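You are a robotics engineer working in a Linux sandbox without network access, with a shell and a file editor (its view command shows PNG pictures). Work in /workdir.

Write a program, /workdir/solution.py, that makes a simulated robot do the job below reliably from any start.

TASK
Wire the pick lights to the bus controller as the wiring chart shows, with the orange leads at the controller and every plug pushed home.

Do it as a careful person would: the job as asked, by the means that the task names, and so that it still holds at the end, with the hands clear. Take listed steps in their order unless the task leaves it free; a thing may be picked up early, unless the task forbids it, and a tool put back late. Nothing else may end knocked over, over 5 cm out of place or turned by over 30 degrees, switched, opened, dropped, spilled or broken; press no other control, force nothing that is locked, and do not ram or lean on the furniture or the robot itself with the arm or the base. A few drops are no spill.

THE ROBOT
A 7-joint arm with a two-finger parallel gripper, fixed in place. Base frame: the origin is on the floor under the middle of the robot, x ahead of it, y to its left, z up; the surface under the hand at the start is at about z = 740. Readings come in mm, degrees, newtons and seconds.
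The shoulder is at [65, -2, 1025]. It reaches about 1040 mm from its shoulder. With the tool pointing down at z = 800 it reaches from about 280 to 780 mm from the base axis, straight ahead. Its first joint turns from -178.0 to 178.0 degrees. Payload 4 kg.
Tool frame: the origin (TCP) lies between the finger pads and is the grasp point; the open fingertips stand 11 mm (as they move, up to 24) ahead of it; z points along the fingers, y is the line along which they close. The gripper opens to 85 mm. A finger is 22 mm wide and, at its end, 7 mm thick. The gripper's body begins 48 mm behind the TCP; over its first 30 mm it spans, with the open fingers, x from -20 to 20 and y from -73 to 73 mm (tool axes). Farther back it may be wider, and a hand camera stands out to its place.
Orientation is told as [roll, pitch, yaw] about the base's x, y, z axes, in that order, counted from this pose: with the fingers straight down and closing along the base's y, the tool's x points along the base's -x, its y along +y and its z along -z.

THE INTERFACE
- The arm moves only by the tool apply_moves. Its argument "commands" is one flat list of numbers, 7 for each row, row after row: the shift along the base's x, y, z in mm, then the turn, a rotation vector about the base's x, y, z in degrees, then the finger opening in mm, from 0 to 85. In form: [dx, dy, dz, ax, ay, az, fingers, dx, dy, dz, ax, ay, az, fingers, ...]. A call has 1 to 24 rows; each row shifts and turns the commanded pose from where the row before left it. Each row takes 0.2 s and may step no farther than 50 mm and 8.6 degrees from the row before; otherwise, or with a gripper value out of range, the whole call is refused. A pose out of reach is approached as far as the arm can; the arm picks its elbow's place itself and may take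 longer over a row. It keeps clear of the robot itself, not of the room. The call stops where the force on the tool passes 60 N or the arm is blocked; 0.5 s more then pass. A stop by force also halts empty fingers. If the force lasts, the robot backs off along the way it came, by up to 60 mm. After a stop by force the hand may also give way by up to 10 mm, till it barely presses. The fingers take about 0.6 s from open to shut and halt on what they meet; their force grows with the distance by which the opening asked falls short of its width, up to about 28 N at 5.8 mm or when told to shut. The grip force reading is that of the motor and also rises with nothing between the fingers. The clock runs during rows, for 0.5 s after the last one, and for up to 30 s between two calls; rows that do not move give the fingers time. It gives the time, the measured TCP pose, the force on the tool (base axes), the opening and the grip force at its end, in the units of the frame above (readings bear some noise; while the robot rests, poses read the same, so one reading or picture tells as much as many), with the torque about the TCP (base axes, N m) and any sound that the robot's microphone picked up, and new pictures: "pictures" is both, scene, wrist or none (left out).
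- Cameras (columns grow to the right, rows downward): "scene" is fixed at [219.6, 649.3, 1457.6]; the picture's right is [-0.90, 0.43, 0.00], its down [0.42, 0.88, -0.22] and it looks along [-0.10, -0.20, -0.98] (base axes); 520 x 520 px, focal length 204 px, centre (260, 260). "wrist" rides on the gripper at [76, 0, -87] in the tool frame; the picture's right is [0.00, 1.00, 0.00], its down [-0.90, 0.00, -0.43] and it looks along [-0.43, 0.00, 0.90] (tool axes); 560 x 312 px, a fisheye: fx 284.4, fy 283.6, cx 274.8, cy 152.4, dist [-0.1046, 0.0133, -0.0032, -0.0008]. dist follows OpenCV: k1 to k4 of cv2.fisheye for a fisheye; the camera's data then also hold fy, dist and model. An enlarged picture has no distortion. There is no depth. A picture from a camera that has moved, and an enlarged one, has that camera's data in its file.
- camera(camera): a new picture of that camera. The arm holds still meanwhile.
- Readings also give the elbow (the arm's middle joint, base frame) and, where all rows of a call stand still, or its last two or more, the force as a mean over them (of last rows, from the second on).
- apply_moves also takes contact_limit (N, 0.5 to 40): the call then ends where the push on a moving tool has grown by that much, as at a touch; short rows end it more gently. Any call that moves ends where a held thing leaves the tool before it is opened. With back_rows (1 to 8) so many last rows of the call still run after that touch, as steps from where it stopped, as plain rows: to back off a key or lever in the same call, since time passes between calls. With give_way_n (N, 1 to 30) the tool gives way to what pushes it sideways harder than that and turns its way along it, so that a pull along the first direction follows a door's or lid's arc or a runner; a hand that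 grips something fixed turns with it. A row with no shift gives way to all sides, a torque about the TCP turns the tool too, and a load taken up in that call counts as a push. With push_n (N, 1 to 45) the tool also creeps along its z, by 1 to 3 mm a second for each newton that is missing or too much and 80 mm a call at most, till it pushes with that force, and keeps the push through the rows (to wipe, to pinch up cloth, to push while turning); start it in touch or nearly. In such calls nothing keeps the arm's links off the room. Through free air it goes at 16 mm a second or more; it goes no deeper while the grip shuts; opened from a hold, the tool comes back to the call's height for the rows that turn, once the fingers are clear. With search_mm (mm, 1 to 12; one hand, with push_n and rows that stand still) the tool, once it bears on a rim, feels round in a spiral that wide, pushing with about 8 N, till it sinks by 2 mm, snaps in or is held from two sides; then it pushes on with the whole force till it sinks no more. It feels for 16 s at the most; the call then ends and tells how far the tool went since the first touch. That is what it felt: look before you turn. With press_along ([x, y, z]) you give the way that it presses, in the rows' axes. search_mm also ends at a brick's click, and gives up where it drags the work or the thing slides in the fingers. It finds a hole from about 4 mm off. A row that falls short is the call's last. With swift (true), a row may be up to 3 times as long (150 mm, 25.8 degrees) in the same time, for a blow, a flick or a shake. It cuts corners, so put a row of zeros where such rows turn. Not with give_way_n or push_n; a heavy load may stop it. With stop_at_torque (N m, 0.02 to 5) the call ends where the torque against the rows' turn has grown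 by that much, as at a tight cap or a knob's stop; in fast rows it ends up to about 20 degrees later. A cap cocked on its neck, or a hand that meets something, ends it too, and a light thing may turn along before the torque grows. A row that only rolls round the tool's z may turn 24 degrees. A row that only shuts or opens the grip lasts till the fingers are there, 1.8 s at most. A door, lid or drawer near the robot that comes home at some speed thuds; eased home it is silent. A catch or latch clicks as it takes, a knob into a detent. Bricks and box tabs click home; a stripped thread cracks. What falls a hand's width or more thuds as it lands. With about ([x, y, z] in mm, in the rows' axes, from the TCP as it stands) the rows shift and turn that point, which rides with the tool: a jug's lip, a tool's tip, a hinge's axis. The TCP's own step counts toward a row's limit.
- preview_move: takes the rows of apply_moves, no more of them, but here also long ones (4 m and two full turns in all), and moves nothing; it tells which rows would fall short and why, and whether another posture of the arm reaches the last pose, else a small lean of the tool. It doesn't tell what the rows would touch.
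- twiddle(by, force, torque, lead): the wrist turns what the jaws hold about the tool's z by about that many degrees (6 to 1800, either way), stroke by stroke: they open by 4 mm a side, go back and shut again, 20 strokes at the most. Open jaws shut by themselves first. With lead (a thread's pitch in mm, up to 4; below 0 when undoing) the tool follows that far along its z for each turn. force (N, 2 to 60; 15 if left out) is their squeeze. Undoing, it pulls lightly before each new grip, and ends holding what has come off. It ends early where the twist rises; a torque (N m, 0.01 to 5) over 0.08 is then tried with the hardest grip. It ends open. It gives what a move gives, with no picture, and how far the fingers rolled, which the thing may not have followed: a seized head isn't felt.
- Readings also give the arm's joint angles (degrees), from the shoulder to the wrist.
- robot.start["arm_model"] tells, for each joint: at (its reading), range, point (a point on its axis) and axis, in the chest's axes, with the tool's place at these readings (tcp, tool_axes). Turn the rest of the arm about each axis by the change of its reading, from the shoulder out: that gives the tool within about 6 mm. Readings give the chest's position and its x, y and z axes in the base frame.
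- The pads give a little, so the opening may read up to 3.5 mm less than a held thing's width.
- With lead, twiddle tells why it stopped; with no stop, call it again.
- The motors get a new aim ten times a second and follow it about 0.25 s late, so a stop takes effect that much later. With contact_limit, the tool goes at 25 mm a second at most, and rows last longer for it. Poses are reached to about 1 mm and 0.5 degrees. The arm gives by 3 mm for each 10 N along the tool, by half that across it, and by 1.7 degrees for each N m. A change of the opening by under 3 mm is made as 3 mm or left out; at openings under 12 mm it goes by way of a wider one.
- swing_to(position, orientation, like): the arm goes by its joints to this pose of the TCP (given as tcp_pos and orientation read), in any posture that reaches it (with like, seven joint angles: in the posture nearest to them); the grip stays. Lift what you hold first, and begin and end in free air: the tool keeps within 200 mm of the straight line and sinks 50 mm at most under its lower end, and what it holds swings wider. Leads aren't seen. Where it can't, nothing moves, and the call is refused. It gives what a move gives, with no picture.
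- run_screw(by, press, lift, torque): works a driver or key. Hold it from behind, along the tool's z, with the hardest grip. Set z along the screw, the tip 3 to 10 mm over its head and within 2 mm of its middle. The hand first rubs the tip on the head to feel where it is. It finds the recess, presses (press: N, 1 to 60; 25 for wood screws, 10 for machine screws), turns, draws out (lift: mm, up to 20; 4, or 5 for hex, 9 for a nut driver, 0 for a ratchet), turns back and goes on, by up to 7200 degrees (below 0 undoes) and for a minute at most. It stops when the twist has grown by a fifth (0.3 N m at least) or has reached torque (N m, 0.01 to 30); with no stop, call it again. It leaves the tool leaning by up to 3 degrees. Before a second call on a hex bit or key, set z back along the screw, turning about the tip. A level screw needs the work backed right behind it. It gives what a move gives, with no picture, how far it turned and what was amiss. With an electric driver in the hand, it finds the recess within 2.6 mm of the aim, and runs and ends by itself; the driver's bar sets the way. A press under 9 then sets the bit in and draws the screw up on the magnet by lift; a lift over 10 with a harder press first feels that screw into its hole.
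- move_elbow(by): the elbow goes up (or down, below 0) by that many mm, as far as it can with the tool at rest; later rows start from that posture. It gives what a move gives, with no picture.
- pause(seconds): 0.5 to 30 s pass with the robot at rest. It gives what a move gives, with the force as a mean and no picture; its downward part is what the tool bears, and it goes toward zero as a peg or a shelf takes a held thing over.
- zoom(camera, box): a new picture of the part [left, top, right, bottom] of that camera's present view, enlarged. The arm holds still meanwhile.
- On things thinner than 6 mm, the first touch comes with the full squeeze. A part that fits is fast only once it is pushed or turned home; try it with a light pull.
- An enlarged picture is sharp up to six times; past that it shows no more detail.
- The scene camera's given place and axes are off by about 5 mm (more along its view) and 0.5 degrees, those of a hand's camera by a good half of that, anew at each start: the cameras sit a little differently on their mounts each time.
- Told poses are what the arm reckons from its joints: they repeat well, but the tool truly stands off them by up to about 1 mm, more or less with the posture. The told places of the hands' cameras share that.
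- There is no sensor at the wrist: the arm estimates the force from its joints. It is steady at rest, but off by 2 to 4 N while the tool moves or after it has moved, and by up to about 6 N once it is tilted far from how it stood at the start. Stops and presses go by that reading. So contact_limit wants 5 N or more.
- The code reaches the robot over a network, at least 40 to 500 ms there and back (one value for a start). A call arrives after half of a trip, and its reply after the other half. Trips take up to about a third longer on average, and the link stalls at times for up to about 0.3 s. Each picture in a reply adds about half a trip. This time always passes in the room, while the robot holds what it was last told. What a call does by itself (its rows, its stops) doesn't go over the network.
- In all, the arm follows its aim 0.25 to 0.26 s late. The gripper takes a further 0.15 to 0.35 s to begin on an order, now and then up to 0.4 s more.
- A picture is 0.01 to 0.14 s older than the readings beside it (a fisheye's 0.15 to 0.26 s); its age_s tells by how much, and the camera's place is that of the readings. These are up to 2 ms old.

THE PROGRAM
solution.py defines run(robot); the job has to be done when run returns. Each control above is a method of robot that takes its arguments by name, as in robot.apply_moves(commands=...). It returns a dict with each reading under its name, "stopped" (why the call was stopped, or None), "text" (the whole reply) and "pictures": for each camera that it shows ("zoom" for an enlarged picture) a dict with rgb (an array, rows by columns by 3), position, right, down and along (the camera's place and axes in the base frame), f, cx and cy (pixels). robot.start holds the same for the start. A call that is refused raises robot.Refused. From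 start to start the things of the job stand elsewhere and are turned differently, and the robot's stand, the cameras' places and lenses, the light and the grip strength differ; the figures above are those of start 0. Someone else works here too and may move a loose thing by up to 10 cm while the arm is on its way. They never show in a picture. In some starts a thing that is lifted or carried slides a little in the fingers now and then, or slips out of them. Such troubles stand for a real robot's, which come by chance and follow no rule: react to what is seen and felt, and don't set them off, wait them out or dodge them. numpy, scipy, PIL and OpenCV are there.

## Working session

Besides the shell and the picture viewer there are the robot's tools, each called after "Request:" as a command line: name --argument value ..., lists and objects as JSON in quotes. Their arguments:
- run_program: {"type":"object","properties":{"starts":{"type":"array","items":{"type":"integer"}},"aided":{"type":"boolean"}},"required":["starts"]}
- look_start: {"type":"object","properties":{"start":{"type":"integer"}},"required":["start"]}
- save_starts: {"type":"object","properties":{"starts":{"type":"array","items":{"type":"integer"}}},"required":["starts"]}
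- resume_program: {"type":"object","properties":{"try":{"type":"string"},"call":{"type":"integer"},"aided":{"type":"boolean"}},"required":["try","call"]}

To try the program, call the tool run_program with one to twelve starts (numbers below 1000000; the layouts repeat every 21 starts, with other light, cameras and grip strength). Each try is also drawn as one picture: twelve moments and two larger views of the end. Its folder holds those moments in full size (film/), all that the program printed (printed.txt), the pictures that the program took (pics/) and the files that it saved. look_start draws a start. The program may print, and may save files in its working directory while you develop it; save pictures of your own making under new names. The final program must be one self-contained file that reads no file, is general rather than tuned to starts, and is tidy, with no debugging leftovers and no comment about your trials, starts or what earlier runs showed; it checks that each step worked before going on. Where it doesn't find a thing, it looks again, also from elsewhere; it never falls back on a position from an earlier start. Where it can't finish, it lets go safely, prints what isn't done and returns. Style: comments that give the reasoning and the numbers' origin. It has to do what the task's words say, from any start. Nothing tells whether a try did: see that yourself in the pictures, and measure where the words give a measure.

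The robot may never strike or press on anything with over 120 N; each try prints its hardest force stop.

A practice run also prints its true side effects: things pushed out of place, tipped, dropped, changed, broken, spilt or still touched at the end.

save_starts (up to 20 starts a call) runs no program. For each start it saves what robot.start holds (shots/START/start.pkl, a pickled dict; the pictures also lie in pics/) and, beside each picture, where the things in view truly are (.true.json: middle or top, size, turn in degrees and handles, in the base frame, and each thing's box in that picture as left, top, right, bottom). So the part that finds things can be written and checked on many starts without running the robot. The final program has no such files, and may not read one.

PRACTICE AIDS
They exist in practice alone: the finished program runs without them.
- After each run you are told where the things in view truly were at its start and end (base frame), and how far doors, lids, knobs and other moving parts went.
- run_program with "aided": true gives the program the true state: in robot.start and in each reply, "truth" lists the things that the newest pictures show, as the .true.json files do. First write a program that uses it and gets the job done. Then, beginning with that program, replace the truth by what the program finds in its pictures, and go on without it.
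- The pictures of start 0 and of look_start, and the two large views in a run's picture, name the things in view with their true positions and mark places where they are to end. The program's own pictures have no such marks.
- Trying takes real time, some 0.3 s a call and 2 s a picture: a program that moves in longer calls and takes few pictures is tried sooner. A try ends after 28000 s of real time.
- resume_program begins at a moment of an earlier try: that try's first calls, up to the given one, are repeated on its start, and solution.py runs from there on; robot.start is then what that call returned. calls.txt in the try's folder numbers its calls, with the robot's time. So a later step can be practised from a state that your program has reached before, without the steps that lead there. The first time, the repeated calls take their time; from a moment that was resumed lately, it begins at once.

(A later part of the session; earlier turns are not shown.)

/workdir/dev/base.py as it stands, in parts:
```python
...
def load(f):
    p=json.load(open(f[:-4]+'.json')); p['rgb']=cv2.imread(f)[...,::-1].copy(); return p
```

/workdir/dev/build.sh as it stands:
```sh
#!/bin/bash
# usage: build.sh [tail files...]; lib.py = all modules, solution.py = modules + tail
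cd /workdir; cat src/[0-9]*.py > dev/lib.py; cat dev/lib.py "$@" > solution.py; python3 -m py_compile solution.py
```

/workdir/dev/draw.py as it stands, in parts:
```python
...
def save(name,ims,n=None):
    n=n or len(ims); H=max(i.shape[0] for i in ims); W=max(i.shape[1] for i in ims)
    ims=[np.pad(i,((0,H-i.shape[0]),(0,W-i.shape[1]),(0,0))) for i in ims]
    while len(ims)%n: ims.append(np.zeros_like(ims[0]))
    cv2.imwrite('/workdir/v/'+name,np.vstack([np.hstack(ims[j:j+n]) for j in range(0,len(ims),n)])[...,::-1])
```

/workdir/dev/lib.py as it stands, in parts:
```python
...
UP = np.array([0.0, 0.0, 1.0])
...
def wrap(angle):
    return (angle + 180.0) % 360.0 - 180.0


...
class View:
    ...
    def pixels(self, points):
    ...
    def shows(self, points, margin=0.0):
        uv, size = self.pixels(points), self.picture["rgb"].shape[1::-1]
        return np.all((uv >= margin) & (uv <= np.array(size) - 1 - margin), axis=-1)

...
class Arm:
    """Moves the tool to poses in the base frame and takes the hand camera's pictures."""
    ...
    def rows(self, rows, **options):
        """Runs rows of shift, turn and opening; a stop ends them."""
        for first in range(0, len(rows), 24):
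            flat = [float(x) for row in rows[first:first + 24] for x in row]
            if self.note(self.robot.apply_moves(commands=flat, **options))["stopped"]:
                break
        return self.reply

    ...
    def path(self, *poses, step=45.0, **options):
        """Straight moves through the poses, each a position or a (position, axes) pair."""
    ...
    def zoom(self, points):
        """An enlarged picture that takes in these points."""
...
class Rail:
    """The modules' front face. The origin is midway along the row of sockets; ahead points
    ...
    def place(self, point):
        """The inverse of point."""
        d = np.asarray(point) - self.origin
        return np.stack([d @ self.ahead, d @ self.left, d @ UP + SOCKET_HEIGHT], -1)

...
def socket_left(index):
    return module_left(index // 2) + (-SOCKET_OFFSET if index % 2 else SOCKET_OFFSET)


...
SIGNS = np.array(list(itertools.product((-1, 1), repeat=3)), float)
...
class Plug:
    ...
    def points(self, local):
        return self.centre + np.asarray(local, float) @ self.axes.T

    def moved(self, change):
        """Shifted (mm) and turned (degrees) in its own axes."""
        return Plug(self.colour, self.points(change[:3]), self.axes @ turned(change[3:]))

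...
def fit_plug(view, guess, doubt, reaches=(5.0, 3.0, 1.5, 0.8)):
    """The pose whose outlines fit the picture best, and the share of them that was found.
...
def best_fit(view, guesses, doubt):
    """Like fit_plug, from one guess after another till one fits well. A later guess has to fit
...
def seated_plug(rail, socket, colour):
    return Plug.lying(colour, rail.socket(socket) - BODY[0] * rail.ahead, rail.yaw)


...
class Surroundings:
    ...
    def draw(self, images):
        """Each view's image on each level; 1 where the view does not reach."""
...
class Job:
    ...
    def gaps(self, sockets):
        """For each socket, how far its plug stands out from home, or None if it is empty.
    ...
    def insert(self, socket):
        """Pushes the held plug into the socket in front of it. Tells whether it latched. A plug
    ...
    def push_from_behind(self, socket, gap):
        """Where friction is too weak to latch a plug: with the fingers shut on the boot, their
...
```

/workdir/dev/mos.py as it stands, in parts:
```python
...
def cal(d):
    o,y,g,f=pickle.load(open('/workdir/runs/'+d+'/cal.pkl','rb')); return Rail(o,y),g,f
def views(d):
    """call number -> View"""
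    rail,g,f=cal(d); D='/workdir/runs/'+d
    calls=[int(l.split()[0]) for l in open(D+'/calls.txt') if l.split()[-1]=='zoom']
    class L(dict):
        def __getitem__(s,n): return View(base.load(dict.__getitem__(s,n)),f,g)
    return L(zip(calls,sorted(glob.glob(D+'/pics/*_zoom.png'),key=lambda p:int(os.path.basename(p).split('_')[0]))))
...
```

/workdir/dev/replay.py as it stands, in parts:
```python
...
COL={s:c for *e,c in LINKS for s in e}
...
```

```bash
cd /workdir && sed -n 40,52p runs/016_start29/dev.txt | sed 's/ J [-0-9 ]*/ /' | cut -c1-170;  sed -n 76,130p runs/016_start29/dev.txt | grep -v -e find_pl -e zoom | sed 's/ J [-0-9 ]*/ /' | cut -c1-120; grep -h ^gaps runs/016_*/dev.txt; grep -h ^measure_rail runs/016_*/dev.txt; python dev/mos.py 1.4 2 016_start29:320,322
```

```text
   #42 t66 apply -75.3 93.5 90.9 F 1 -2 -2 w 18.9 32.1 
   #43 t69 apply -70.5 172.4 91.4 F -0 -1 -3 w 18.9 32.1 
   #44 t71 apply -44.2 172.9 56.4 F 1 -0 -2 w 18.9 31.8 
   #45 zoom
measure_hold [-1.9 -0.1 21.8] pitch -11.0 
   #46 t72 apply -38.6 173.1 57.6 F -0 -0 -2 w 18.9 32.0 
   #47 t74 apply -24.3 173.5 56.6 F -16 -4 1 w 18.9 32.2 
   #48 t75 apply -20.5 173.4 56.5 F -16 -5 2 w 18.9 31.5 heard: snap
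   #49 t76 apply -20.7 173.4 56.2 F -3 -0 -3 w 18.9 32.6 
press True 
   #50 t77 apply -19.0 172.8 57.9 F 1 -1 -2 w 28.1 0.1 
   #51 t79 apply -34.0 172.6 135.1 F 0 -1 -1 w 28.1 0.1 
   #52 t81 apply -113.0 270.3 299.8 F 1 -1 -2 w 28.1 0.1 
   #64 t97 apply -66.1 34.2 27.5 F 0 -1 -2 w 28.1 0.0 
   #65 t98 apply -66.1 34.2 27.6 F -0 -1 -2 w 18.9 32.2 
   #66 t100 apply -69.7 36.5 90.9 F 2 0 -3 w 18.9 31.5 
   #67 t102 apply -69.4 -72.4 91.1 F 1 -1 -1 w 19.2 32.2 
   #68 t104 apply -43.8 -73.6 57.0 F 0 -1 -1 w 19.2 31.4 
measure_hold [-1.  -0.1 21.5] pitch -10.9 
   #70 t106 apply -37.4 -72.7 56.9 F -0 -0 -2 w 19.2 32.0 
   #71 t108 apply -22.9 -73.0 56.7 F -16 0 1 w 18.9 31.5 
   #72 t109 apply -19.2 -72.8 56.6 F -16 -1 2 w 18.9 31.7 heard: snap
   #73 t110 apply -19.5 -72.8 56.3 F -1 0 -3 w 18.9 32.0 
press True 
   #74 t111 apply -18.4 -73.9 57.5 F 0 -0 -1 w 28.1 0.0 
   #75 t112 apply -33.1 -72.9 135.5 F 1 -0 -2 w 28.1 0.0 
   #76 t114 apply -113.1 -270.3 299.2 F 1 -0 -1 w 28.1 0.0 
   #78 t117 apply -112.6 1.2 299.4 F 0 -1 -1 w 28.1 0.0 
   #80 t119 apply -112.5 269.2 299.0 F 0 -1 -1 w 28.1 0.1 
survey (-102,253,8|27) (-71,195,8|26) (-2,381,8|-17) (17,444,8|-16) (-140,-339,8|25) (-168,-279,8|25) (-68,-241,8|24) (-
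rank_pairings   (-102,253,8|27)-(-71,195,8|26) (-2,381,8|-17)-(17,444,8|-16) margin 94.5 
rank_pairings   (-140,-339,8|25)-(-168,-279,8|25) (-68,-241,8|24)-(-96,-181,8|24) (-85,-125,8|5)-(-90,-60,8|5) margin 82
next_step ==== (-71,195,8|26) -> 4 [1.0s]
   #82 t122 apply -19.6 196.8 177.6 F 1 0 -2 w 28.1 0.1 
find_again (-73,194,8|27) strays 0 
   #84 t124 apply -91.4 184.6 150.2 F 1 -1 -1 w 28.1 0.0 
   #85 t126 apply -92.2 186.8 101.3 F 2 -0 -2 w 28.1 0.2 
locate   (-73,194,9|27) 0.95 roll 0 pitch 1 
   #87 t127 apply -81.7 189.2 51.9 F 2 -0 -2 w 28.1 0.1 
   #88 t129 apply -77.6 192.2 27.5 F 0 -0 -2 w 28.1 0.1 
   #89 t130 apply -77.6 192.2 27.5 F 0 -0 -2 w 19.2 31.7 
   #90 t132 apply -80.9 190.5 89.8 F 1 -0 -3 w 19.2 31.8 
   #91 t134 apply -69.4 72.4 88.7 F 0 -1 -1 w 18.9 32.3 
   #92 t136 apply -44.8 73.8 55.7 F 1 -0 -2 w 18.9 31.7 
measure_hold [-1.5 -0.  20.1] pitch -11.4 
   #94 t138 apply -37.1 72.9 55.3 F 0 -1 -1 w 18.9 31.5 
   #95 t140 apply -20.5 73.4 56.1 F -13 -1 3 w 18.9 31.6 heard: snap
   #96 t141 apply -20.6 73.4 55.8 F -2 -0 0 w 18.9 31.9 
press True 
   #97 t142 apply -19.8 72.7 55.8 F 0 -0 -1 w 28.1 0.2 
   #98 t144 apply -35.4 73.1 134.3 F 0 0 -1 w 28.1 0.1 
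   #99 t146 apply -112.2 268.5 298.5 F -0 0 -3 w 28.1 0.1 
   #101 t149 apply -113.2 1.6 300.1 F -0 -1 -2 w 28.1 0.1 
gaps {0: -1.4, 1: -1.4, 2: -0.9, 3: -0.4, 4: -1.2, 5: -1.0, 6: -0.9, 7: -0.9, 8: -0.9, 9: -1.0, 10: -0.8, 11: -0.8} 
gaps {0: -0.7, 1: -0.8, 2: -0.5, 3: -0.2, 4: -0.6, 5: -0.5, 6: -0.4, 7: -0.3, 8: -0.6, 9: -0.2, 10: -0.2, 11: -0.3} 
gaps {0: -0.2, 1: -0.2, 2: -0.2, 3: -0.5, 4: -0.3, 5: -0.2, 6: 0.2, 7: 1.4, 8: -0.1, 9: -0.2, 10: -0.7, 11: -0.9} 
gaps {0: -1.0, 1: -1.6, 2: -1.2, 3: -1.3, 4: -1.0, 5: -0.6, 6: -0.5, 7: -0.3, 8: -0.6, 9: -0.4, 10: -0.4, 11: -0.3} 
gaps {0: -0.4, 1: -0.6, 2: -0.2, 3: -0.3, 4: -1.4, 5: -1.0, 6: -1.5, 7: -1.2, 8: -1.1, 9: -1.3, 10: -0.3, 11: -0.9} [0.5s]
gaps {0: 1.5, 1: -0.1, 2: 0.1, 3: 2.1, 4: 1.6, 5: 0.4, 6: 0.2, 7: 0.0, 8: 0.0, 9: -0.0, 10: -0.4, 11: -0.5} 
gaps {0: 0.5, 1: 0.3, 2: -0.1, 3: -0.4, 4: -0.6, 5: -0.7, 6: -0.8, 7: -1.0, 8: -0.9, 9: -1.4, 10: -1.6, 11: -1.6} 
gaps {0: -0.6, 1: 0.5, 2: -0.6, 3: 0.3, 4: -0.7, 5: -0.5, 6: -0.6, 7: -0.5, 8: -0.9, 9: -0.6, 10: -0.8, 11: -0.7} 
gaps {0: -0.8, 1: -1.6, 2: 1.8, 3: -0.3, 4: -1.1, 5: -0.9, 6: -0.8, 7: -0.7, 8: -2.3, 9: -2.7, 10: -2.4, 11: -2.3} 
gaps {0: -0.8, 1: -0.6, 2: -0.8, 3: -1.2, 4: -0.4, 5: -0.6, 6: -0.5, 7: -0.8, 8: -1.0, 9: -1.0, 10: -1.2, 11: -1.1} 
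gaps {0: -0.4, 1: -0.3, 2: 0.0, 3: -0.3, 4: -1.4, 5: -1.1, 6: -1.0, 7: -0.9, 8: -0.9, 9: -0.8, 10: -0.6, 11: -0.5} 
gaps {0: -1.8, 1: -1.4, 2: -1.5, 3: -1.1, 4: -1.4, 5: -1.3, 6: -1.3, 7: -1.0, 8: -1.5, 9: -1.5, 10: -1.3, 11: -1.2} 
measure_rail [704.7 -29.5 775.9] 0.0 [-1.6  3.3  0.5 -0.1 -0.1 -0. ] [1.7s]
measure_rail [484.1 512.9 776.1] 45.0 [-1.1  2.5 -2.9 -0.1 -0.   0.1] [1.6s]
measure_rail [378.  547.4 776. ] 45.0 [ 0.4  2.5  2.5 -0.1  0.   0.1] [1.7s]
measure_rail [482.7 513.5 775.9] 45.2 [ 0.4  1.5  1.5 -0.   0.  -0.2] [1.9s]
measure_rail [519.6 477.4 776.2] 45.0 [0.  0.3 1.  0.  0.  0. ] [1.9s]
measure_rail [485.  442.4 776.5] 44.9 [-2.3  1.7  1.  -0.  -0.1  0.1] [1.7s]
measure_rail [519.7 477.4 776. ] 44.9 [-0.4  3.   1.9 -0.2 -0.1 -0.1] [1.6s]
measure_rail [517.6 479.1 776.2] 45.0 [ 1.7  0.5  0.9 -0.   0.1 -0. ] [1.8s]
measure_rail [485.1 512.9 776.2] 44.9 [ 0.5 -2.3  0.9  0.1  0.1 -0. ] [1.5s]
measure_rail [484.  512.9 775.9] 45.0 [-0.1  0.8 -1.2 -0.  -0.  -0.2] [1.6s]
measure_rail [518.9 478.  776.1] 45.1 [ 0.8 -1.7  2.   0.1  0.1 -0.2] [1.7s]
measure_rail [412.8 512.5 775.9] 45.0 [-1.4  0.7 -4.  -0.  -0.2 -0.2] [1.7s]
```

View /workdir/v/a.png

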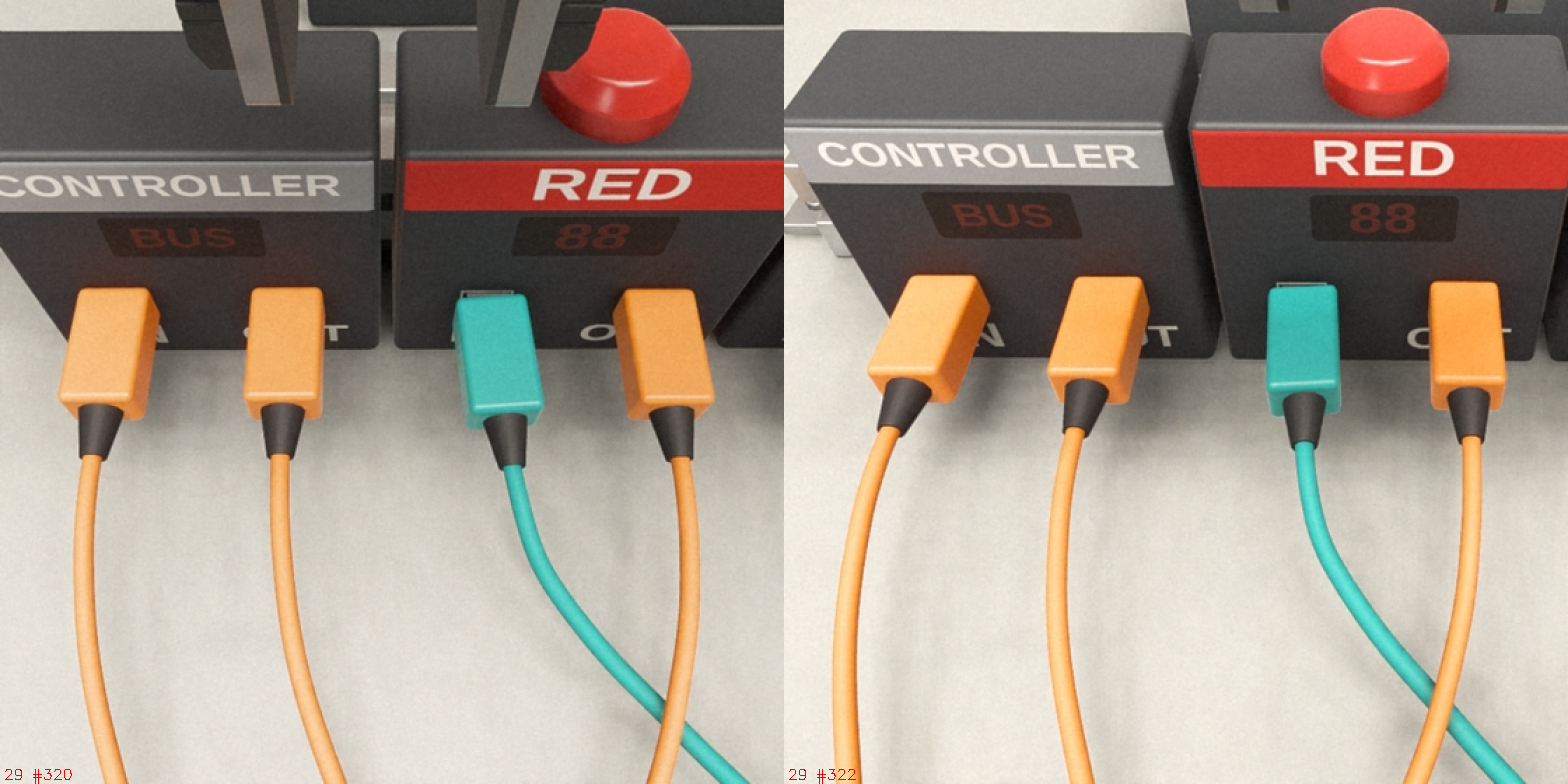

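```bash
cd /workdir && python - <<'EOF'
import sys; sys.path.insert(0,'dev')
from t7 import *
d='016_start29'; rail,g,f=cal(d); V=views(d); home=seated_plug(rail,2,'teal'); ims=[]
for n in V:
    if n<50: continue
    v=V[n]
    if not v.shows(home.points(SIGNS*[30,15,8])).all(): continue
    p,s=fit_plug(v,home,(5,0.7,0.3,1,1.5,4))
    print(n,((p.centre-home.centre)@home.axes).round(1),round(wrap(p.yaw-rail.yaw),1),round(s,2),end=' | ')
EOF
echo; grep -n -i -e pop -e heard runs/016_start29/calls.txt | head -5; ls runs/016_start29 | head -20; sed -n 130,200p runs/016_start29/dev.txt | grep -v -e find_pl -e zoom -e rank -e surv | sed 's/ J [-0-9 ]*/ /' | cut -c1-100
```

```text
53 [ 1.7  0.7 -0. ] -0.9 0.67 | 55 [2.7 2.6 0.3] -0.9 0.62 | 79 [3.2 2.  0.2] -0.5 0.65 | 81 [1.9 0.2 0. ] -0.6 0.73 | 83 [-0.6  0.8 -0. ] -0.2 0.74 | 100 [-2.  -0.4  0. ] 1.3 0.79 | 102 [-0.4  0.6  0.1] 4.7 0.74 | 106 [-2.5 -0.1  0. ] 2.3 0.71 | 123 [-2.3  0.   0. ] 1.8 0.76 | 125 [ 0.1 -0.1  0. ] 5.1 0.75 | 149 [-2.3 -0.5  0. ] 1.6 0.78 | 151 [-0.6 -0.3 -0. ] 5.1 0.73 | 172 [-2.7 -0.3  0. ] 1.9 0.73 | 174 [-0.9 -0.1  0. ] 5.2 0.75 | 197 [ 0.1 -0.5 -0. ] 5.3 0.72 | 205 [0.1 0.9 0.2] 2.7 0.48 | 217 [-0.9 -0.4 -0. ] 5.1 0.71 | 237 [-1.  0.  0.] 4.8 0.72 | 320 [-1.7 -1.2  0. ] 3.3 0.69 | 322 [-2.1 -0.9 -0. ] 3.9 0.69 | 
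cal.pkl
calls.txt
dev.txt
film
film.png
pics
printed.txt
solution.py
   #103 t152 apply -113.3 -270.1 299.2 F 1 -1 -2 w 28.1 0.1 
next_step ==== (-98,251,8|47) -> 1 [1.0s]
   #105 t157 apply -46.0 252.3 177.7 F 0 -1 -2 w 28.1 0.1 
find_again (-98,251,8|47) strays 0 
   #107 t159 apply -112.7 235.3 150.0 F -0 -0 -2 w 28.1 0.0 
   #108 t160 apply -112.2 236.4 100.3 F 0 -1 -0 w 28.1 0.1 
locate   (-99,250,8|47) 0.91 roll 0 pitch 1 
   #110 t162 apply -106.5 243.2 52.1 F 1 -1 -2 w 28.1 0.0 
   #111 t164 apply -103.1 246.6 28.0 F 0 0 -2 w 28.1 0.0 
   #112 t165 apply -103.1 246.6 28.1 F 1 0 -1 w 18.9 31.9 
   #113 t167 apply -105.8 243.9 89.5 F -0 -0 -2 w 18.9 32.1 
   #114 t169 apply -70.4 227.0 89.7 F 0 0 -2 w 19.2 31.8 
   #115 t171 apply -44.5 226.9 55.9 F -1 -1 -1 w 18.9 32.2 
measure_hold [-1.4  0.2 20.8] pitch -11.4 
   #117 t172 apply -37.8 226.7 56.3 F 1 -1 -2 w 18.9 31.6 
   #118 t174 apply -20.9 227.6 56.6 F -10 -3 1 w 18.9 32.4 heard: snap
   #119 t175 apply -21.0 227.5 56.4 F -2 0 -1 w 18.9 31.6 
press True 
   #120 t176 apply -20.0 226.8 56.2 F -0 -1 -2 w 28.1 0.0 
   #121 t178 apply -35.8 227.1 135.5 F 0 -0 -3 w 28.1 0.1 
   #122 t179 apply -112.9 270.0 300.5 F 0 -2 -1 w 28.1 0.1 
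   #124 t182 apply -112.7 -0.3 298.3 F -0 -0 -2 w 28.1 0.1 
   #126 t184 apply -113.0 -269.9 298.3 F 1 -0 -2 w 28.1 0.1 
next_step ==== (-4,382,8|-16) -> 3 [0.8s]
   #128 t189 apply -70.0 332.8 199.3 F 1 -1 -2 w 28.1 0.1 
find_again (-2,382,8|-19) strays 0 
   #130 t191 apply -57.1 401.4 150.5 F -1 1 -1 w 28.1 0.1 
   #131 t192 apply -57.7 400.4 88.6 F 0 -0 -2 w 28.1 0.1 
locate   (-4,381,8|-18) 0.84 roll -0 pitch 1 
   #133 t194 apply -31.3 390.8 47.2 F 0 -1 -2 w 28.1 0.1 
   #134 t195 apply -18.9 386.0 27.2 F -0 0 -1 w 28.1 0.0 
   #135 t196 apply -18.9 386.0 27.2 F -0 0 -1 w 18.9 32.2 
   #136 t199 apply -74.1 386.8 90.1 F 1 1 -2 w 18.9 31.9 
   #137 t200 move_ -73.7 386.2 89.4 F -0 2 -2 w 18.9 31.5 
   #138 t204 apply -79.0 127.4 89.9 F 1 -1 -1 w 18.9 31.7 
   #139 t206 apply -54.0 127.3 55.2 F 2 -0 -2 w 18.9 31.4 
measure_hold [-0.8 -0.3 26.8] pitch -41.1 
   #141 t207 apply -49.9 127.4 55.3 F 2 -0 -1 w 18.9 31.4 
   #142 t209 apply -37.4 127.3 52.7 F -15 -3 -2 w 18.9 32.3 
   #143 t210 apply -36.2 127.5 53.0 F -22 -5 1 w 18.9 31.7 
   #144 t211 apply -31.7 127.2 53.4 F -22 -5 1 w 18.9 31.8 heard: snap
   #145 t212 apply -32.1 127.1 53.0 F -3 -0 -5 w 18.9 32.4 
press True 
   #146 t214 apply -31.8 127.1 53.5 F -0 -1 -2 w 28.1 0.1 
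   #147 t216 apply -98.9 127.0 137.3 F 2 1 -2 w 28.1 0.1 
   #148 t219 apply -113.3 270.4 301.3 F 2 -1 -2 w 28.1 0.1 
```

```bash
cd /workdir && python dev/mos.py 0.95 3 016_start29:83,86,93,100,102,106; cat runs/016_start29/pics/$(ls runs/016_start29/pics | grep json | sed -n 20p) | head -c 900; sed -n 84,86p runs/016_start29/calls.txt | cut -c1-200
```

```text
{"position": [155.3, 565.1, 1120.2], "right": [-0.7066, 0.7075, 0.0061], "down": [0.6109, 0.6057, 0.5099], "along": [0.357, 0.3641, -0.8602], "f": 342.0, "cx": 284.3, "cy": 417.3, "age_s": 0.237}84 124.3 s apply_moves
85 125.7 s apply_moves
86 125.7 s zoom
```

View /workdir/v/a.png

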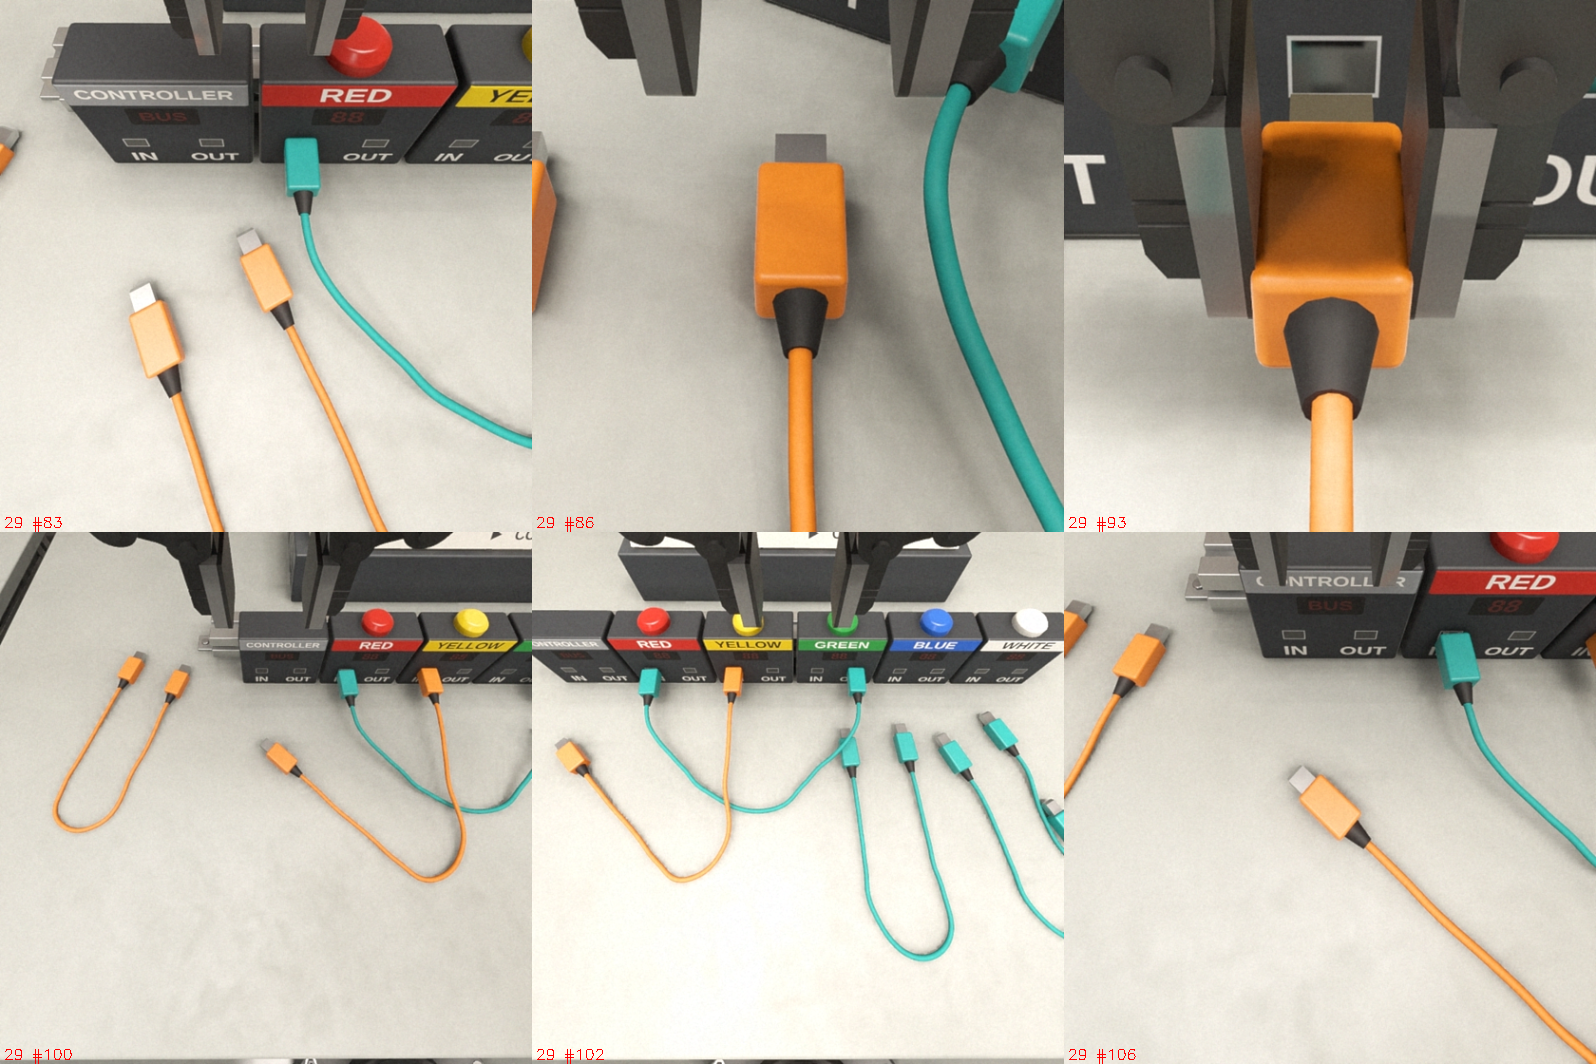

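```bash
cd /workdir && cat > dev/t10.py <<'EOF'
import sys; sys.path.insert(0,'/workdir/dev')
from t7 import *
from replay import COL
from multiprocessing import Pool
def finals(d):
    z=[]; last=None
    for l in open('/workdir/runs/%s/dev.txt'%d):
        m=re.match(r'   #(\d+) zoom',l)
        if m: z.append(int(m.group(1)))
        elif l.startswith('gaps'):
            if l.count(':')==12 and 'None' not in l: last=z
            z=[]
        elif not l.startswith('   #'): z=[]
    return last or []
def one(d):
    try: rail,g,f=cal(d)
    except FileNotFoundError: return []
    V=views(d); out=[]
    for n in finals(d):
        v=V[n]; a,l,h=rail.place(v.origin)
        if a<-130: continue
        group=int(round((200-l)/200)); rows=[]
        for s in range(4*group,4*group+4):
            home=seated_plug(rail,s,COL[s]); row=[]
            for doubt in ((5,0.7,0.3,1,1.5,1.5),(5,2,0.1,0.5,0.5,4),(5,2,2,0.5,0.5,4)):
                p,sh=best_fit(v,[home.moved(np.r_[-o,np.zeros(5)]) for o in (1,8)],doubt)
                off=(p.centre-home.centre)@home.axes
                sight=(v.origin-p.centre)@home.axes; off=off-sight*off[2]/sight[2]
                row+=[-off[0],off[1],wrap(p.yaw-rail.yaw),sh]
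            rows.append(row)
        out.append((d,n,group,np.array(rows)))
    return out
if __name__=='__main__':
    ds=[os.path.basename(p) for p in sorted(glob.glob('/workdir/runs/01[456]_*'))]
    R=sum(Pool(2).map(one,ds),[]); np.set_printoptions(suppress=True,linewidth=200,precision=2)
    A=np.concatenate([r[3] for r in R]); T=np.concatenate([r[3]-np.median(r[3],0) for r in R]); print(len(T))
    for k in (0,4,8): print(np.percentile(np.c_[A[:,k],T[:,k],T[:,k+1],A[:,k+2],A[:,k+3]],[0,1,5,50,95,99,99.7,100],axis=0).T)
    for d,n,g,r in R:
        t=r-np.median(r,0)
        for i in range(4):
            if max(t[i,4],t[i,8])>0.7 or abs(r[i,10])>2: print(d,n,4*g+i,r[i].round(1),t[i,[0,4,8]].round(1))
EOF
python dev/t10.py
```

```text
384
[[-2.94 -2.46 -1.65 -0.8   0.1   0.68  1.68  2.01]
 [-0.66 -0.45 -0.28  0.    0.32  0.85  2.01  2.85]
 [-2.51 -1.1  -0.84 -0.    0.5   0.69  0.77  1.47]
 [-3.17 -1.23 -0.76 -0.13  0.58  0.92  2.34  4.4 ]
 [ 0.47  0.51  0.53  0.69  0.82  0.84  0.85  0.87]]
[[-2.99 -2.51 -1.68 -0.84  0.07  0.63  1.68  2.07]
 [-0.6  -0.43 -0.3   0.    0.32  0.88  2.01  2.94]
 [-2.43 -1.18 -0.94  0.    0.53  0.73  0.86  1.45]
 [-4.27 -1.57 -1.05 -0.26  0.76  1.17  2.56  5.21]
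 [ 0.46  0.49  0.51  0.7   0.78  0.82  0.82  0.84]]
[[-2.83 -2.35 -1.54 -0.73  0.16  0.71  1.69  2.07]
 [-0.63 -0.4  -0.22  0.    0.29  0.88  1.88  2.71]
 [-2.41 -1.16 -0.86  0.    0.56  0.77  0.87  1.48]
 [-4.22 -1.57 -1.09 -0.22  0.65  1.18  2.49  5.15]
 [ 0.52  0.55  0.59  0.71  0.81  0.86  0.87  0.87]]
014_start2 453 7 [ 2.   1.  -0.8  0.7  2.1  1.1 -1.   0.7  2.1  1.1 -1.1  0.7] [1.9 2.  1.9]
014_start3 401 6 [ 0.7 -2.6  4.4  0.7  0.6 -2.5  5.2  0.6  0.7 -2.5  5.1  0.8] [2.  2.  1.8]
014_start3 405 8 [-0.3  1.8 -2.7  0.7 -0.3  1.7 -3.1  0.7 -0.2  1.8 -2.9  0.7] [0.2 0.2 0.2]
014_start3 405 11 [-0.1  1.5 -2.8  0.8 -0.1  1.4 -3.8  0.7 -0.1  1.4 -3.7  0.7] [0.4 0.4 0.3]
014_start5 327 11 [-0.6  1.3 -3.2  0.7 -0.6  1.3 -4.3  0.7 -0.6  1.3 -4.2  0.7] [0.5 0.4 0.4]
015_start8 329 2 [-0.4 -0.9  0.3  0.7 -0.5 -1.   0.3  0.7 -0.4 -1.   0.3  0.7] [0.7 0.7 0.5]
016_start21 463 7 [ 1.4  0.3 -1.   0.7  1.4  0.2 -1.5  0.7  1.4  0.2 -1.5  0.7] [1.7 1.7 1.5]
016_start24 311 4 [ 0.7  0.6 -0.3  0.6  0.7  0.7 -0.2  0.6  0.9  0.8  0.   0.7] [0.6 0.6 0.7]
016_start29 320 2 [ 1.7 -1.4  2.5  0.7  1.7 -1.4  2.8  0.7  1.7 -1.4  2.7  0.7] [2.9 2.9 2.7]
```

```bash
cd /workdir && python - <<'EOF'
import sys; sys.path.insert(0,'dev')
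from t7 import *
from replay import COL
ims=[]
for d,n,s in (('014_start2',453,7),('014_start3',401,6),('014_start3',405,8),('014_start3',405,11),('014_start5',327,11),('016_start21',463,7),('016_start24',311,4),('016_start29',320,2)):
    rail,g,f=cal(d); v=views(d)[n]; home=seated_plug(rail,s,COL[s])
    c=v.pixels(home.centre+10*rail.ahead); r=38*v.focal[0]/np.linalg.norm(home.centre-v.origin)
    M=np.float32([[200/r,0,200-200/r*c[0]],[0,200/r,200-200/r*c[1]]])
    im=np.ascontiguousarray(cv2.warpAffine(np.ascontiguousarray(v.picture['rgb']),M,(400,400),flags=cv2.INTER_CUBIC)[::-1,::-1]); cv2.putText(im,'%s s%d'%(d,s),(3,15),0,0.5,(255,255,0),1); ims.append(im)
draw.save('a.png',ims,4)
EOF
```

```text
(no output)
```

View /workdir/v/a.png

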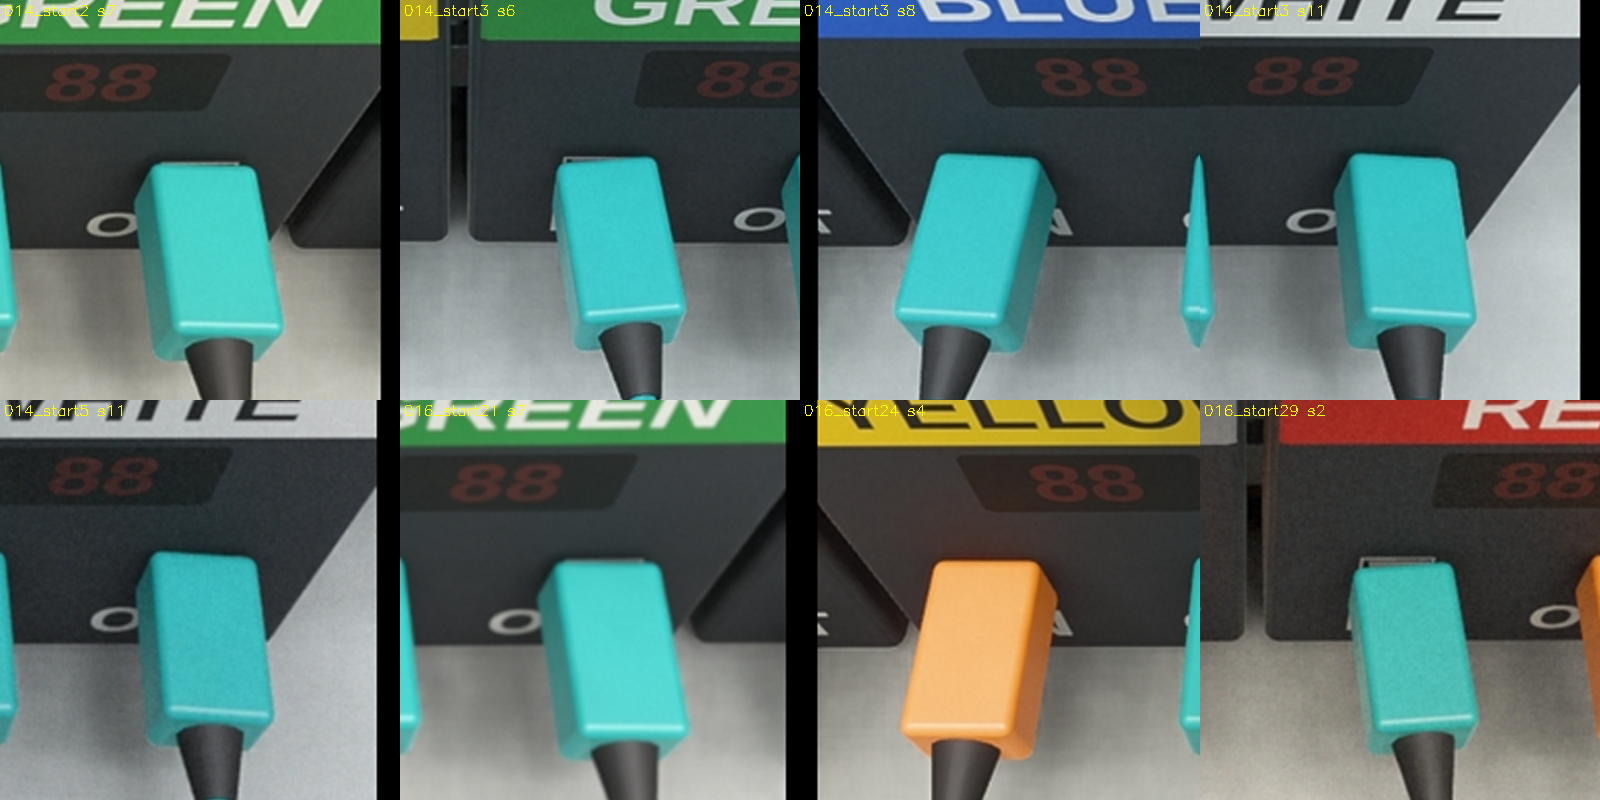

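Request:
save_starts --starts '[29,21]'

```text
shots/29: start.pkl, pics/000_scene.true.json, pics/000_wrist.true.json
shots/21: start.pkl, pics/000_scene.true.json, pics/000_wrist.true.json
```

```bash
cd /workdir && cat > dev/x1.py <<'EOF'


def setup(robot, run_name, start):
    import pickle
    now = robot.start
    robot.start = pickle.load(open('/workdir/shots/%d/start.pkl' % start, 'rb'))
    arm = Arm(robot); arm.note(now); arm.opening = 28.0
    o, y, arm.gain, arm.fault = pickle.load(open('/workdir/runs/%s/cal.pkl' % run_name, 'rb'))
    rail = Rail(o, y)
    job = Job(arm, rail, [(1,4,'orange'),(3,0,'orange'),(5,8,'teal'),(7,2,'teal'),(9,10,'teal'),(11,6,'teal')])
    job.seated = dict(job.colours)
    note = arm.note
    def loud(r):
        note(r)
        if LOUD[0] or 'heard' in r['text']:
            print('  t%.0f' % r['time'], rail.place(arm.position).round(1), 'F', (arm.force @ np.array([rail.ahead, rail.left, UP]).T).round(), 'w', arm.width, r['stopped'] and 'STOP', [l for l in r['text'].splitlines() if 'heard' in l])
        return r
    arm.note = loud
    return arm, rail, job
LOUD = [0]
def truth(arm, rail, socket):
    for t in arm.robot.zoom(camera='wrist', box=[100, 0, 460, 312])['truth']:
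        if 'plug' in str(t.get('name', t)) and np.linalg.norm(np.array(t['middle']) - seated_plug(rail, socket, '').centre) < 15:
            return rail.place(t['middle']).round(1), {k: v for k, v in t.items() if k not in ('box', 'middle')}
EOF
cat > dev/x2.py <<'EOF'
def run(robot):
    arm, rail, job = setup(robot, '016_start29', 29)
    r = robot.zoom(camera='wrist', box=[100, 0, 460, 312]); print(repr(r['text'][:500])); print([k for k in r]); print(str(r.get('truth'))[:600])
    for s in (2, 7, 4):
        LOUD[0] = 0; print('socket', s, job.gaps(range(4 * (s // 4), 4 * (s // 4) + 4)), truth(arm, rail, s))
        LOUD[0] = 1; job.push_from_behind(s, 2.0)
        LOUD[0] = 0; print(' after', job.gaps(range(4 * (s // 4), 4 * (s // 4) + 4)), truth(arm, rail, s))
EOF
cat dev/x1.py dev/x2.py > /tmp/tail.py; dev/build.sh /tmp/tail.py
```

```text
(no output)
```

Request:
resume_program --try "016_start29" --call 329 --aided true

```text
start 29: the program crashed; ended at 459 s after 6 calls; force stops 0; side effects: none; picture: runs/018_start29/film.png
truly, at the start (base frame, mm): orange lead middle [97.0, 758.0, 744.0]; orange plug middle [182.0, 838.0, 748.0], turned -63.0 degrees; orange plug middle [212.0, 779.0, 748.0], turned -63.0 degrees; teal lead middle [315.0, 430.0, 744.0]; teal plug middle [371.0, 532.0, 748.0], turned -46.0 degrees; teal plug middle [418.0, 485.0, 748.0], turned -46.0 degrees; teal lead middle [556.0, 78.0, 744.0]; teal plug middle [563.0, 194.0, 748.0], turned -20.0 degrees; teal plug middle [625.0, 172.0, 748.0], turned -20.0 degrees; teal lead middle [523.0, 206.0, 744.0]; teal plug middle [544.0, 316.0, 748.0], turned -21.0 degrees; teal plug middle [606.0, 292.0, 748.0], turned -21.0 degrees; teal lead middle [417.0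, 297.0, 744.0]; teal plug middle [463.0, 404.0, 748.0], turned -40.0 degrees; teal plug middle [514.0, 362.0, 748.0], turned -40.0 degrees; orange lead middle [229.0, 502.0, 744.0]
truly, at the end (base frame, mm): orange lead middle [255.0, 568.0, 760.0]; orange plug middle [280.0, 695.0, 776.0], turned -45.0 degrees; orange plug middle [383.0, 592.0, 775.0], turned -45.0 degrees; teal lead middle [373.0, 469.0, 761.0]; teal plug middle [350.0, 621.0, 775.0], turned -41.0 degrees; teal plug middle [524.0, 450.0, 776.0], turned -46.0 degrees; teal lead middle [536.0, 282.0, 761.0]; teal plug middle [595.0, 380.0, 776.0], turned -45.0 degrees; teal plug middle [634.0, 341.0, 777.0], turned -45.0 degrees; teal lead middle [511.0, 335.0, 765.0]; teal plug middle [492.0, 483.0, 776.0], turned -44.0 degrees; teal plug middle [666.0, 309.0, 776.0], turned -46.0 degrees; teal lead middle [434.0, 392.0, 759.0]; teal plug middle [454.0, 521.0, 776.0], turned -45.0 degrees; teal plug middle [563.0, 412.0, 776.0], turned -45.0 degrees; orange lead middle [292.0, 533.0, 759.0]
'1.00 times; it has an f, cx and cy of its own'
['stopped', 'text', '1.00 times; it has an f, cx and cy of its own', 'truth', 'pictures']
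[{'name': 'orange lead', 'centre': [255.0, 568.0, 760.0], 'corners': [[364.0, 573.0, 774.0], [261.0, 676.0, 776.0], [196.0, 547.0, 747.0], [240.0, 508.0, 749.0]], 'top_z': 777.0}, {'name': 'orange plug', 'centre': [280.0, 695.0, 776.0], 'size': [19.0, 16.0, 57.0], 'yaw': -45.0, 'tilt': 90, 'foot_top_z': [768.0, 784.0]}, {'name': 'orange plug', 'centre': [383.0, 592.0, 775.0], 'size': [19.0, 16.0, 57.0], 'yaw': -45.0, 'tilt': 92, 'foot_top_z': [766.0, 784.0]}, {'name': 'teal lead', 'centre': [373.0, 469.0, 761.0], 'corners': [[506.0, 432.0, 777.0], [333.0, 602.0, 774.0], [317.0, 557.0, 763.0], 
Traceback (most recent call last):
  File "solution.py", line 1643, in run
    LOUD[0] = 0; print('socket', s, job.gaps(range(4 * (s // 4), 4 * (s // 4) + 4)), truth(arm, rail, s))
                                                                                     ~~~~~^^^^^^^^^^^^^^
  File "solution.py", line 1637, in truth
    if 'plug' in str(t.get('name', t)) and np.linalg.norm(np.array(t['middle']) - seated_plug(rail, socket, '').centre) < 15:
                                                                   ~^^^^^^^^^^
KeyError: 'middle'
```

```bash
cd /workdir && python - <<'EOF'
s=open('dev/x1.py').read()
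s=s[:s.index('def truth')]+'''def truth(arm, rail, socket=None):
    out = []
    for t in arm.reply['truth']:
        if 'plug' in t['name']:
            a, l, h = rail.place(t['centre']); s = int(np.argmin([abs(socket_left(k) - l) for k in range(12)]))
            if socket in (None, s): out.append('%d:(%.1f,%.1f,%.0f) yaw %.0f tilt %d' % (s, -16 - a, l - socket_left(s), h, wrap(t['yaw'] + 90 - rail.yaw), t['tilt'] - 90))
    return '; '.join(out)
'''
open('dev/x1.py','w').write(s)
EOF
cat > dev/x2.py <<'EOF'
def run(robot):
    arm, rail, job = setup(robot, '016_start29', 29)
    def G(s): return {k: round(float(v), 1) for k, v in job.gaps(range(4 * (s // 4), 4 * (s // 4) + 4)).items()}
    for s in (2, 3, 4):
        LOUD[0] = 0; print('socket', s, G(s), truth(arm, rail, s))
        LOUD[0] = 1; job.push_from_behind(s, 2.0)
        LOUD[0] = 0; print(' after', G(s), truth(arm, rail, s))
    print(truth(arm, rail))
EOF
cat dev/x1.py dev/x2.py > /tmp/tail.py; dev/build.sh /tmp/tail.py
```

```text
(no output)
```

Request:
resume_program --try "016_start29" --call 329 --aided true

```text
start 29: the program ran to its end; ended at 523 s after 60 calls; force stops 0; side effects: none; picture: runs/019_start29/film.png
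truly, at the start (base frame, mm): orange lead middle [97.0, 758.0, 744.0]; orange plug middle [182.0, 838.0, 748.0], turned -63.0 degrees; orange plug middle [212.0, 779.0, 748.0], turned -63.0 degrees; teal lead middle [315.0, 430.0, 744.0]; teal plug middle [371.0, 532.0, 748.0], turned -46.0 degrees; teal plug middle [418.0, 485.0, 748.0], turned -46.0 degrees; teal lead middle [556.0, 78.0, 744.0]; teal plug middle [563.0, 194.0, 748.0], turned -20.0 degrees; teal plug middle [625.0, 172.0, 748.0], turned -20.0 degrees; teal lead middle [523.0, 206.0, 744.0]; teal plug middle [544.0, 316.0, 748.0], turned -21.0 degrees; teal plug middle [606.0, 292.0, 748.0], turned -21.0 degrees; teal lead middle [417.0, 297.0, 744.0]; teal plug middle [463.0, 404.0, 748.0], turned -40.0 degrees; teal plug middle [514.0, 362.0, 748.0], turned -40.0 degrees; orange lead middle [229.0, 502.0, 744.0]
truly, at the end (base frame, mm): orange lead middle [256.0, 567.0, 760.0]; orange plug middle [280.0, 695.0, 776.0], turned -45.0 degrees; orange plug middle [383.0, 592.0, 775.0], turned -45.0 degrees; teal lead middle [373.0, 471.0, 761.0]; teal plug middle [351.0, 623.0, 775.0], turned -43.0 degrees; teal plug middle [524.0, 450.0, 776.0], turned -46.0 degrees; teal lead middle [536.0, 282.0, 761.0]; teal plug middle [595.0, 380.0, 776.0], turned -45.0 degrees; teal plug middle [634.0, 341.0, 777.0], turned -45.0 degrees; teal lead middle [511.0, 335.0, 765.0]; teal plug middle [492.0, 483.0, 776.0], turned -44.0 degrees; teal plug middle [666.0, 309.0, 776.0], turned -46.0 degrees; teal lead middle [434.0, 392.0, 759.0]; teal plug middle [454.0, 521.0, 776.0], turned -45.0 degrees; teal plug middle [563.0, 412.0, 776.0], turned -45.0 degrees; orange lead middle [292.0, 533.0, 759.0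]
 t465 [-49.2 172.3  53. ] F [-0. -0. -1.] w 10.9 None []
  t467 [-47.  173.5  51.7] F [-17.  -3.   2.] w 10.9 None []
  t468 [-46.8 173.7  51.6] F [-23.  -5.   4.] w 10.9 None []
  t469 [-46.4 174.   51.4] F [-30.  -8.   5.] w 10.9 None []
  t470 [-46.2 173.9  51.5] F [-33.  -8.   6.] w 10.9 None []
  t471 [-47.3 174.   51.9] F [-3. -1. -1.] w 10.9 None []
  t472 [-45.8 172.6  53.1] F [ 1. -1. -2.] w 28.1 None []
  t474 [-52.5 173.4 135.3] F [ 1. -2. -1.] w 28.1 None []
 after {0: -0.4, 1: -0.1, 2: 0.2, 3: -0.0} 2:(1.2,-0.3,35) yaw 2 tilt 2
socket 3 {0: -0.4, 1: -0.2, 2: 0.1, 3: -0.0} 3:(0.4,1.1,35) yaw 0 tilt 2
  t482 [-55.6 127.3 150.3] F [ 1.  0. -2.] w 28.1 None []
  t483 [-55.7 126.6 126.8] F [ 0. -1. -2.] w 28.1 None []
  t484 [-52.  127.1  76.7] F [ 1. -2. -1.] w 28.1 None []
  t486 [-48.8 127.6  52.8] F [ 1. -1. -2.] w 28.1 None []
  t487 [-48.7 127.6  53. ] F [ 1. -2. -1.] w 10.0 None []
  t489 [-48.1 127.6  52.4] F [-20.  -5.   5.] w 10.0 None []
  t490 [-47.9 127.9  52.3] F [-28.  -6.   6.] w 10.0 None []
  t491 [-47.7 128.   52.2] F [-33.  -7.   7.] w 10.4 None []
  t492 [-47.4 127.9  52.2] F [-34.  -4.   7.] w 10.4 None []
  t493 [-48.3 127.7  52.5] F [-4. -2. -2.] w 10.4 None []
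  t495 [-48.3 127.7  52.6] F [-0. -1. -2.] w 27.5 None []
  t496 [-53.3 127.8 135.3] F [ 1. -1. -2.] w 27.5 None []
 after {0: -0.1, 1: -0.9, 2: 0.2, 3: 0.1} 3:(0.4,1.1,35) yaw 0 tilt 3
socket 4 {4: -1.4, 5: -1.0, 6: -0.9, 7: -0.9} 
  t505 [-55.   73.  150.7] F [ 0. -1. -2.] w 27.5 None []
  t507 [-56.7  73.4 127.2] F [ 1. -1. -2.] w 27.5 None []
  t508 [-50.8  73.2  76.1] F [-0. -1. -1.] w 27.5 None []
  t510 [-49.   73.1  52.5] F [ 1.  0. -1.] w 27.5 None []
  t511 [-48.8  72.8  53. ] F [ 1. -2. -2.] w 10.0 None []
  t512 [-48.6  73.5  52.4] F [-18.  -3.   4.] w 9.5 None []
  t514 [-48.5  73.7  52.3] F [-25.  -4.   5.] w 10.0 None []
  t515 [-48.   74.   51.8] F [-33.  -5.   6.] w 10.0 None []
  t516 [-47.7  73.8  51.3] F [-35.  -2.   7.] w 10.0 None []
  t517 [-48.9  73.5  51.6] F [-2. -1. -2.] w 10.0 None []
  t518 [-46.9  72.3  53. ] F [ 1. -1. -1.] w 28.1 None []
  t520 [-53.7  72.8 135.6] F [ 1. -0. -2.] w 28.1 None []
 after {4: -1.1, 5: -1.0, 6: -0.9, 7: -0.7} 
0:(0.6,0.8,36) yaw 0 tilt 0; 3:(0.4,1.1,35) yaw 0 tilt 2; 2:(1.2,-0.3,35) yaw 2 tilt 2; 7:(0.8,1.0,36) yaw -1 tilt 0; 9:(-0.0,1.3,36) yaw 0 tilt -1; 10:(-0.1,0.1,37) yaw 0 tilt -1; 6:(0.2,1.0,36) yaw 1 tilt -1; 11:(-0.2,0.9,36) yaw -1 tilt -1; 5:(0.3,0.7,36) yaw 0 tilt -1; 8:(0.0,0.6,36) yaw 0 tilt -1
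```

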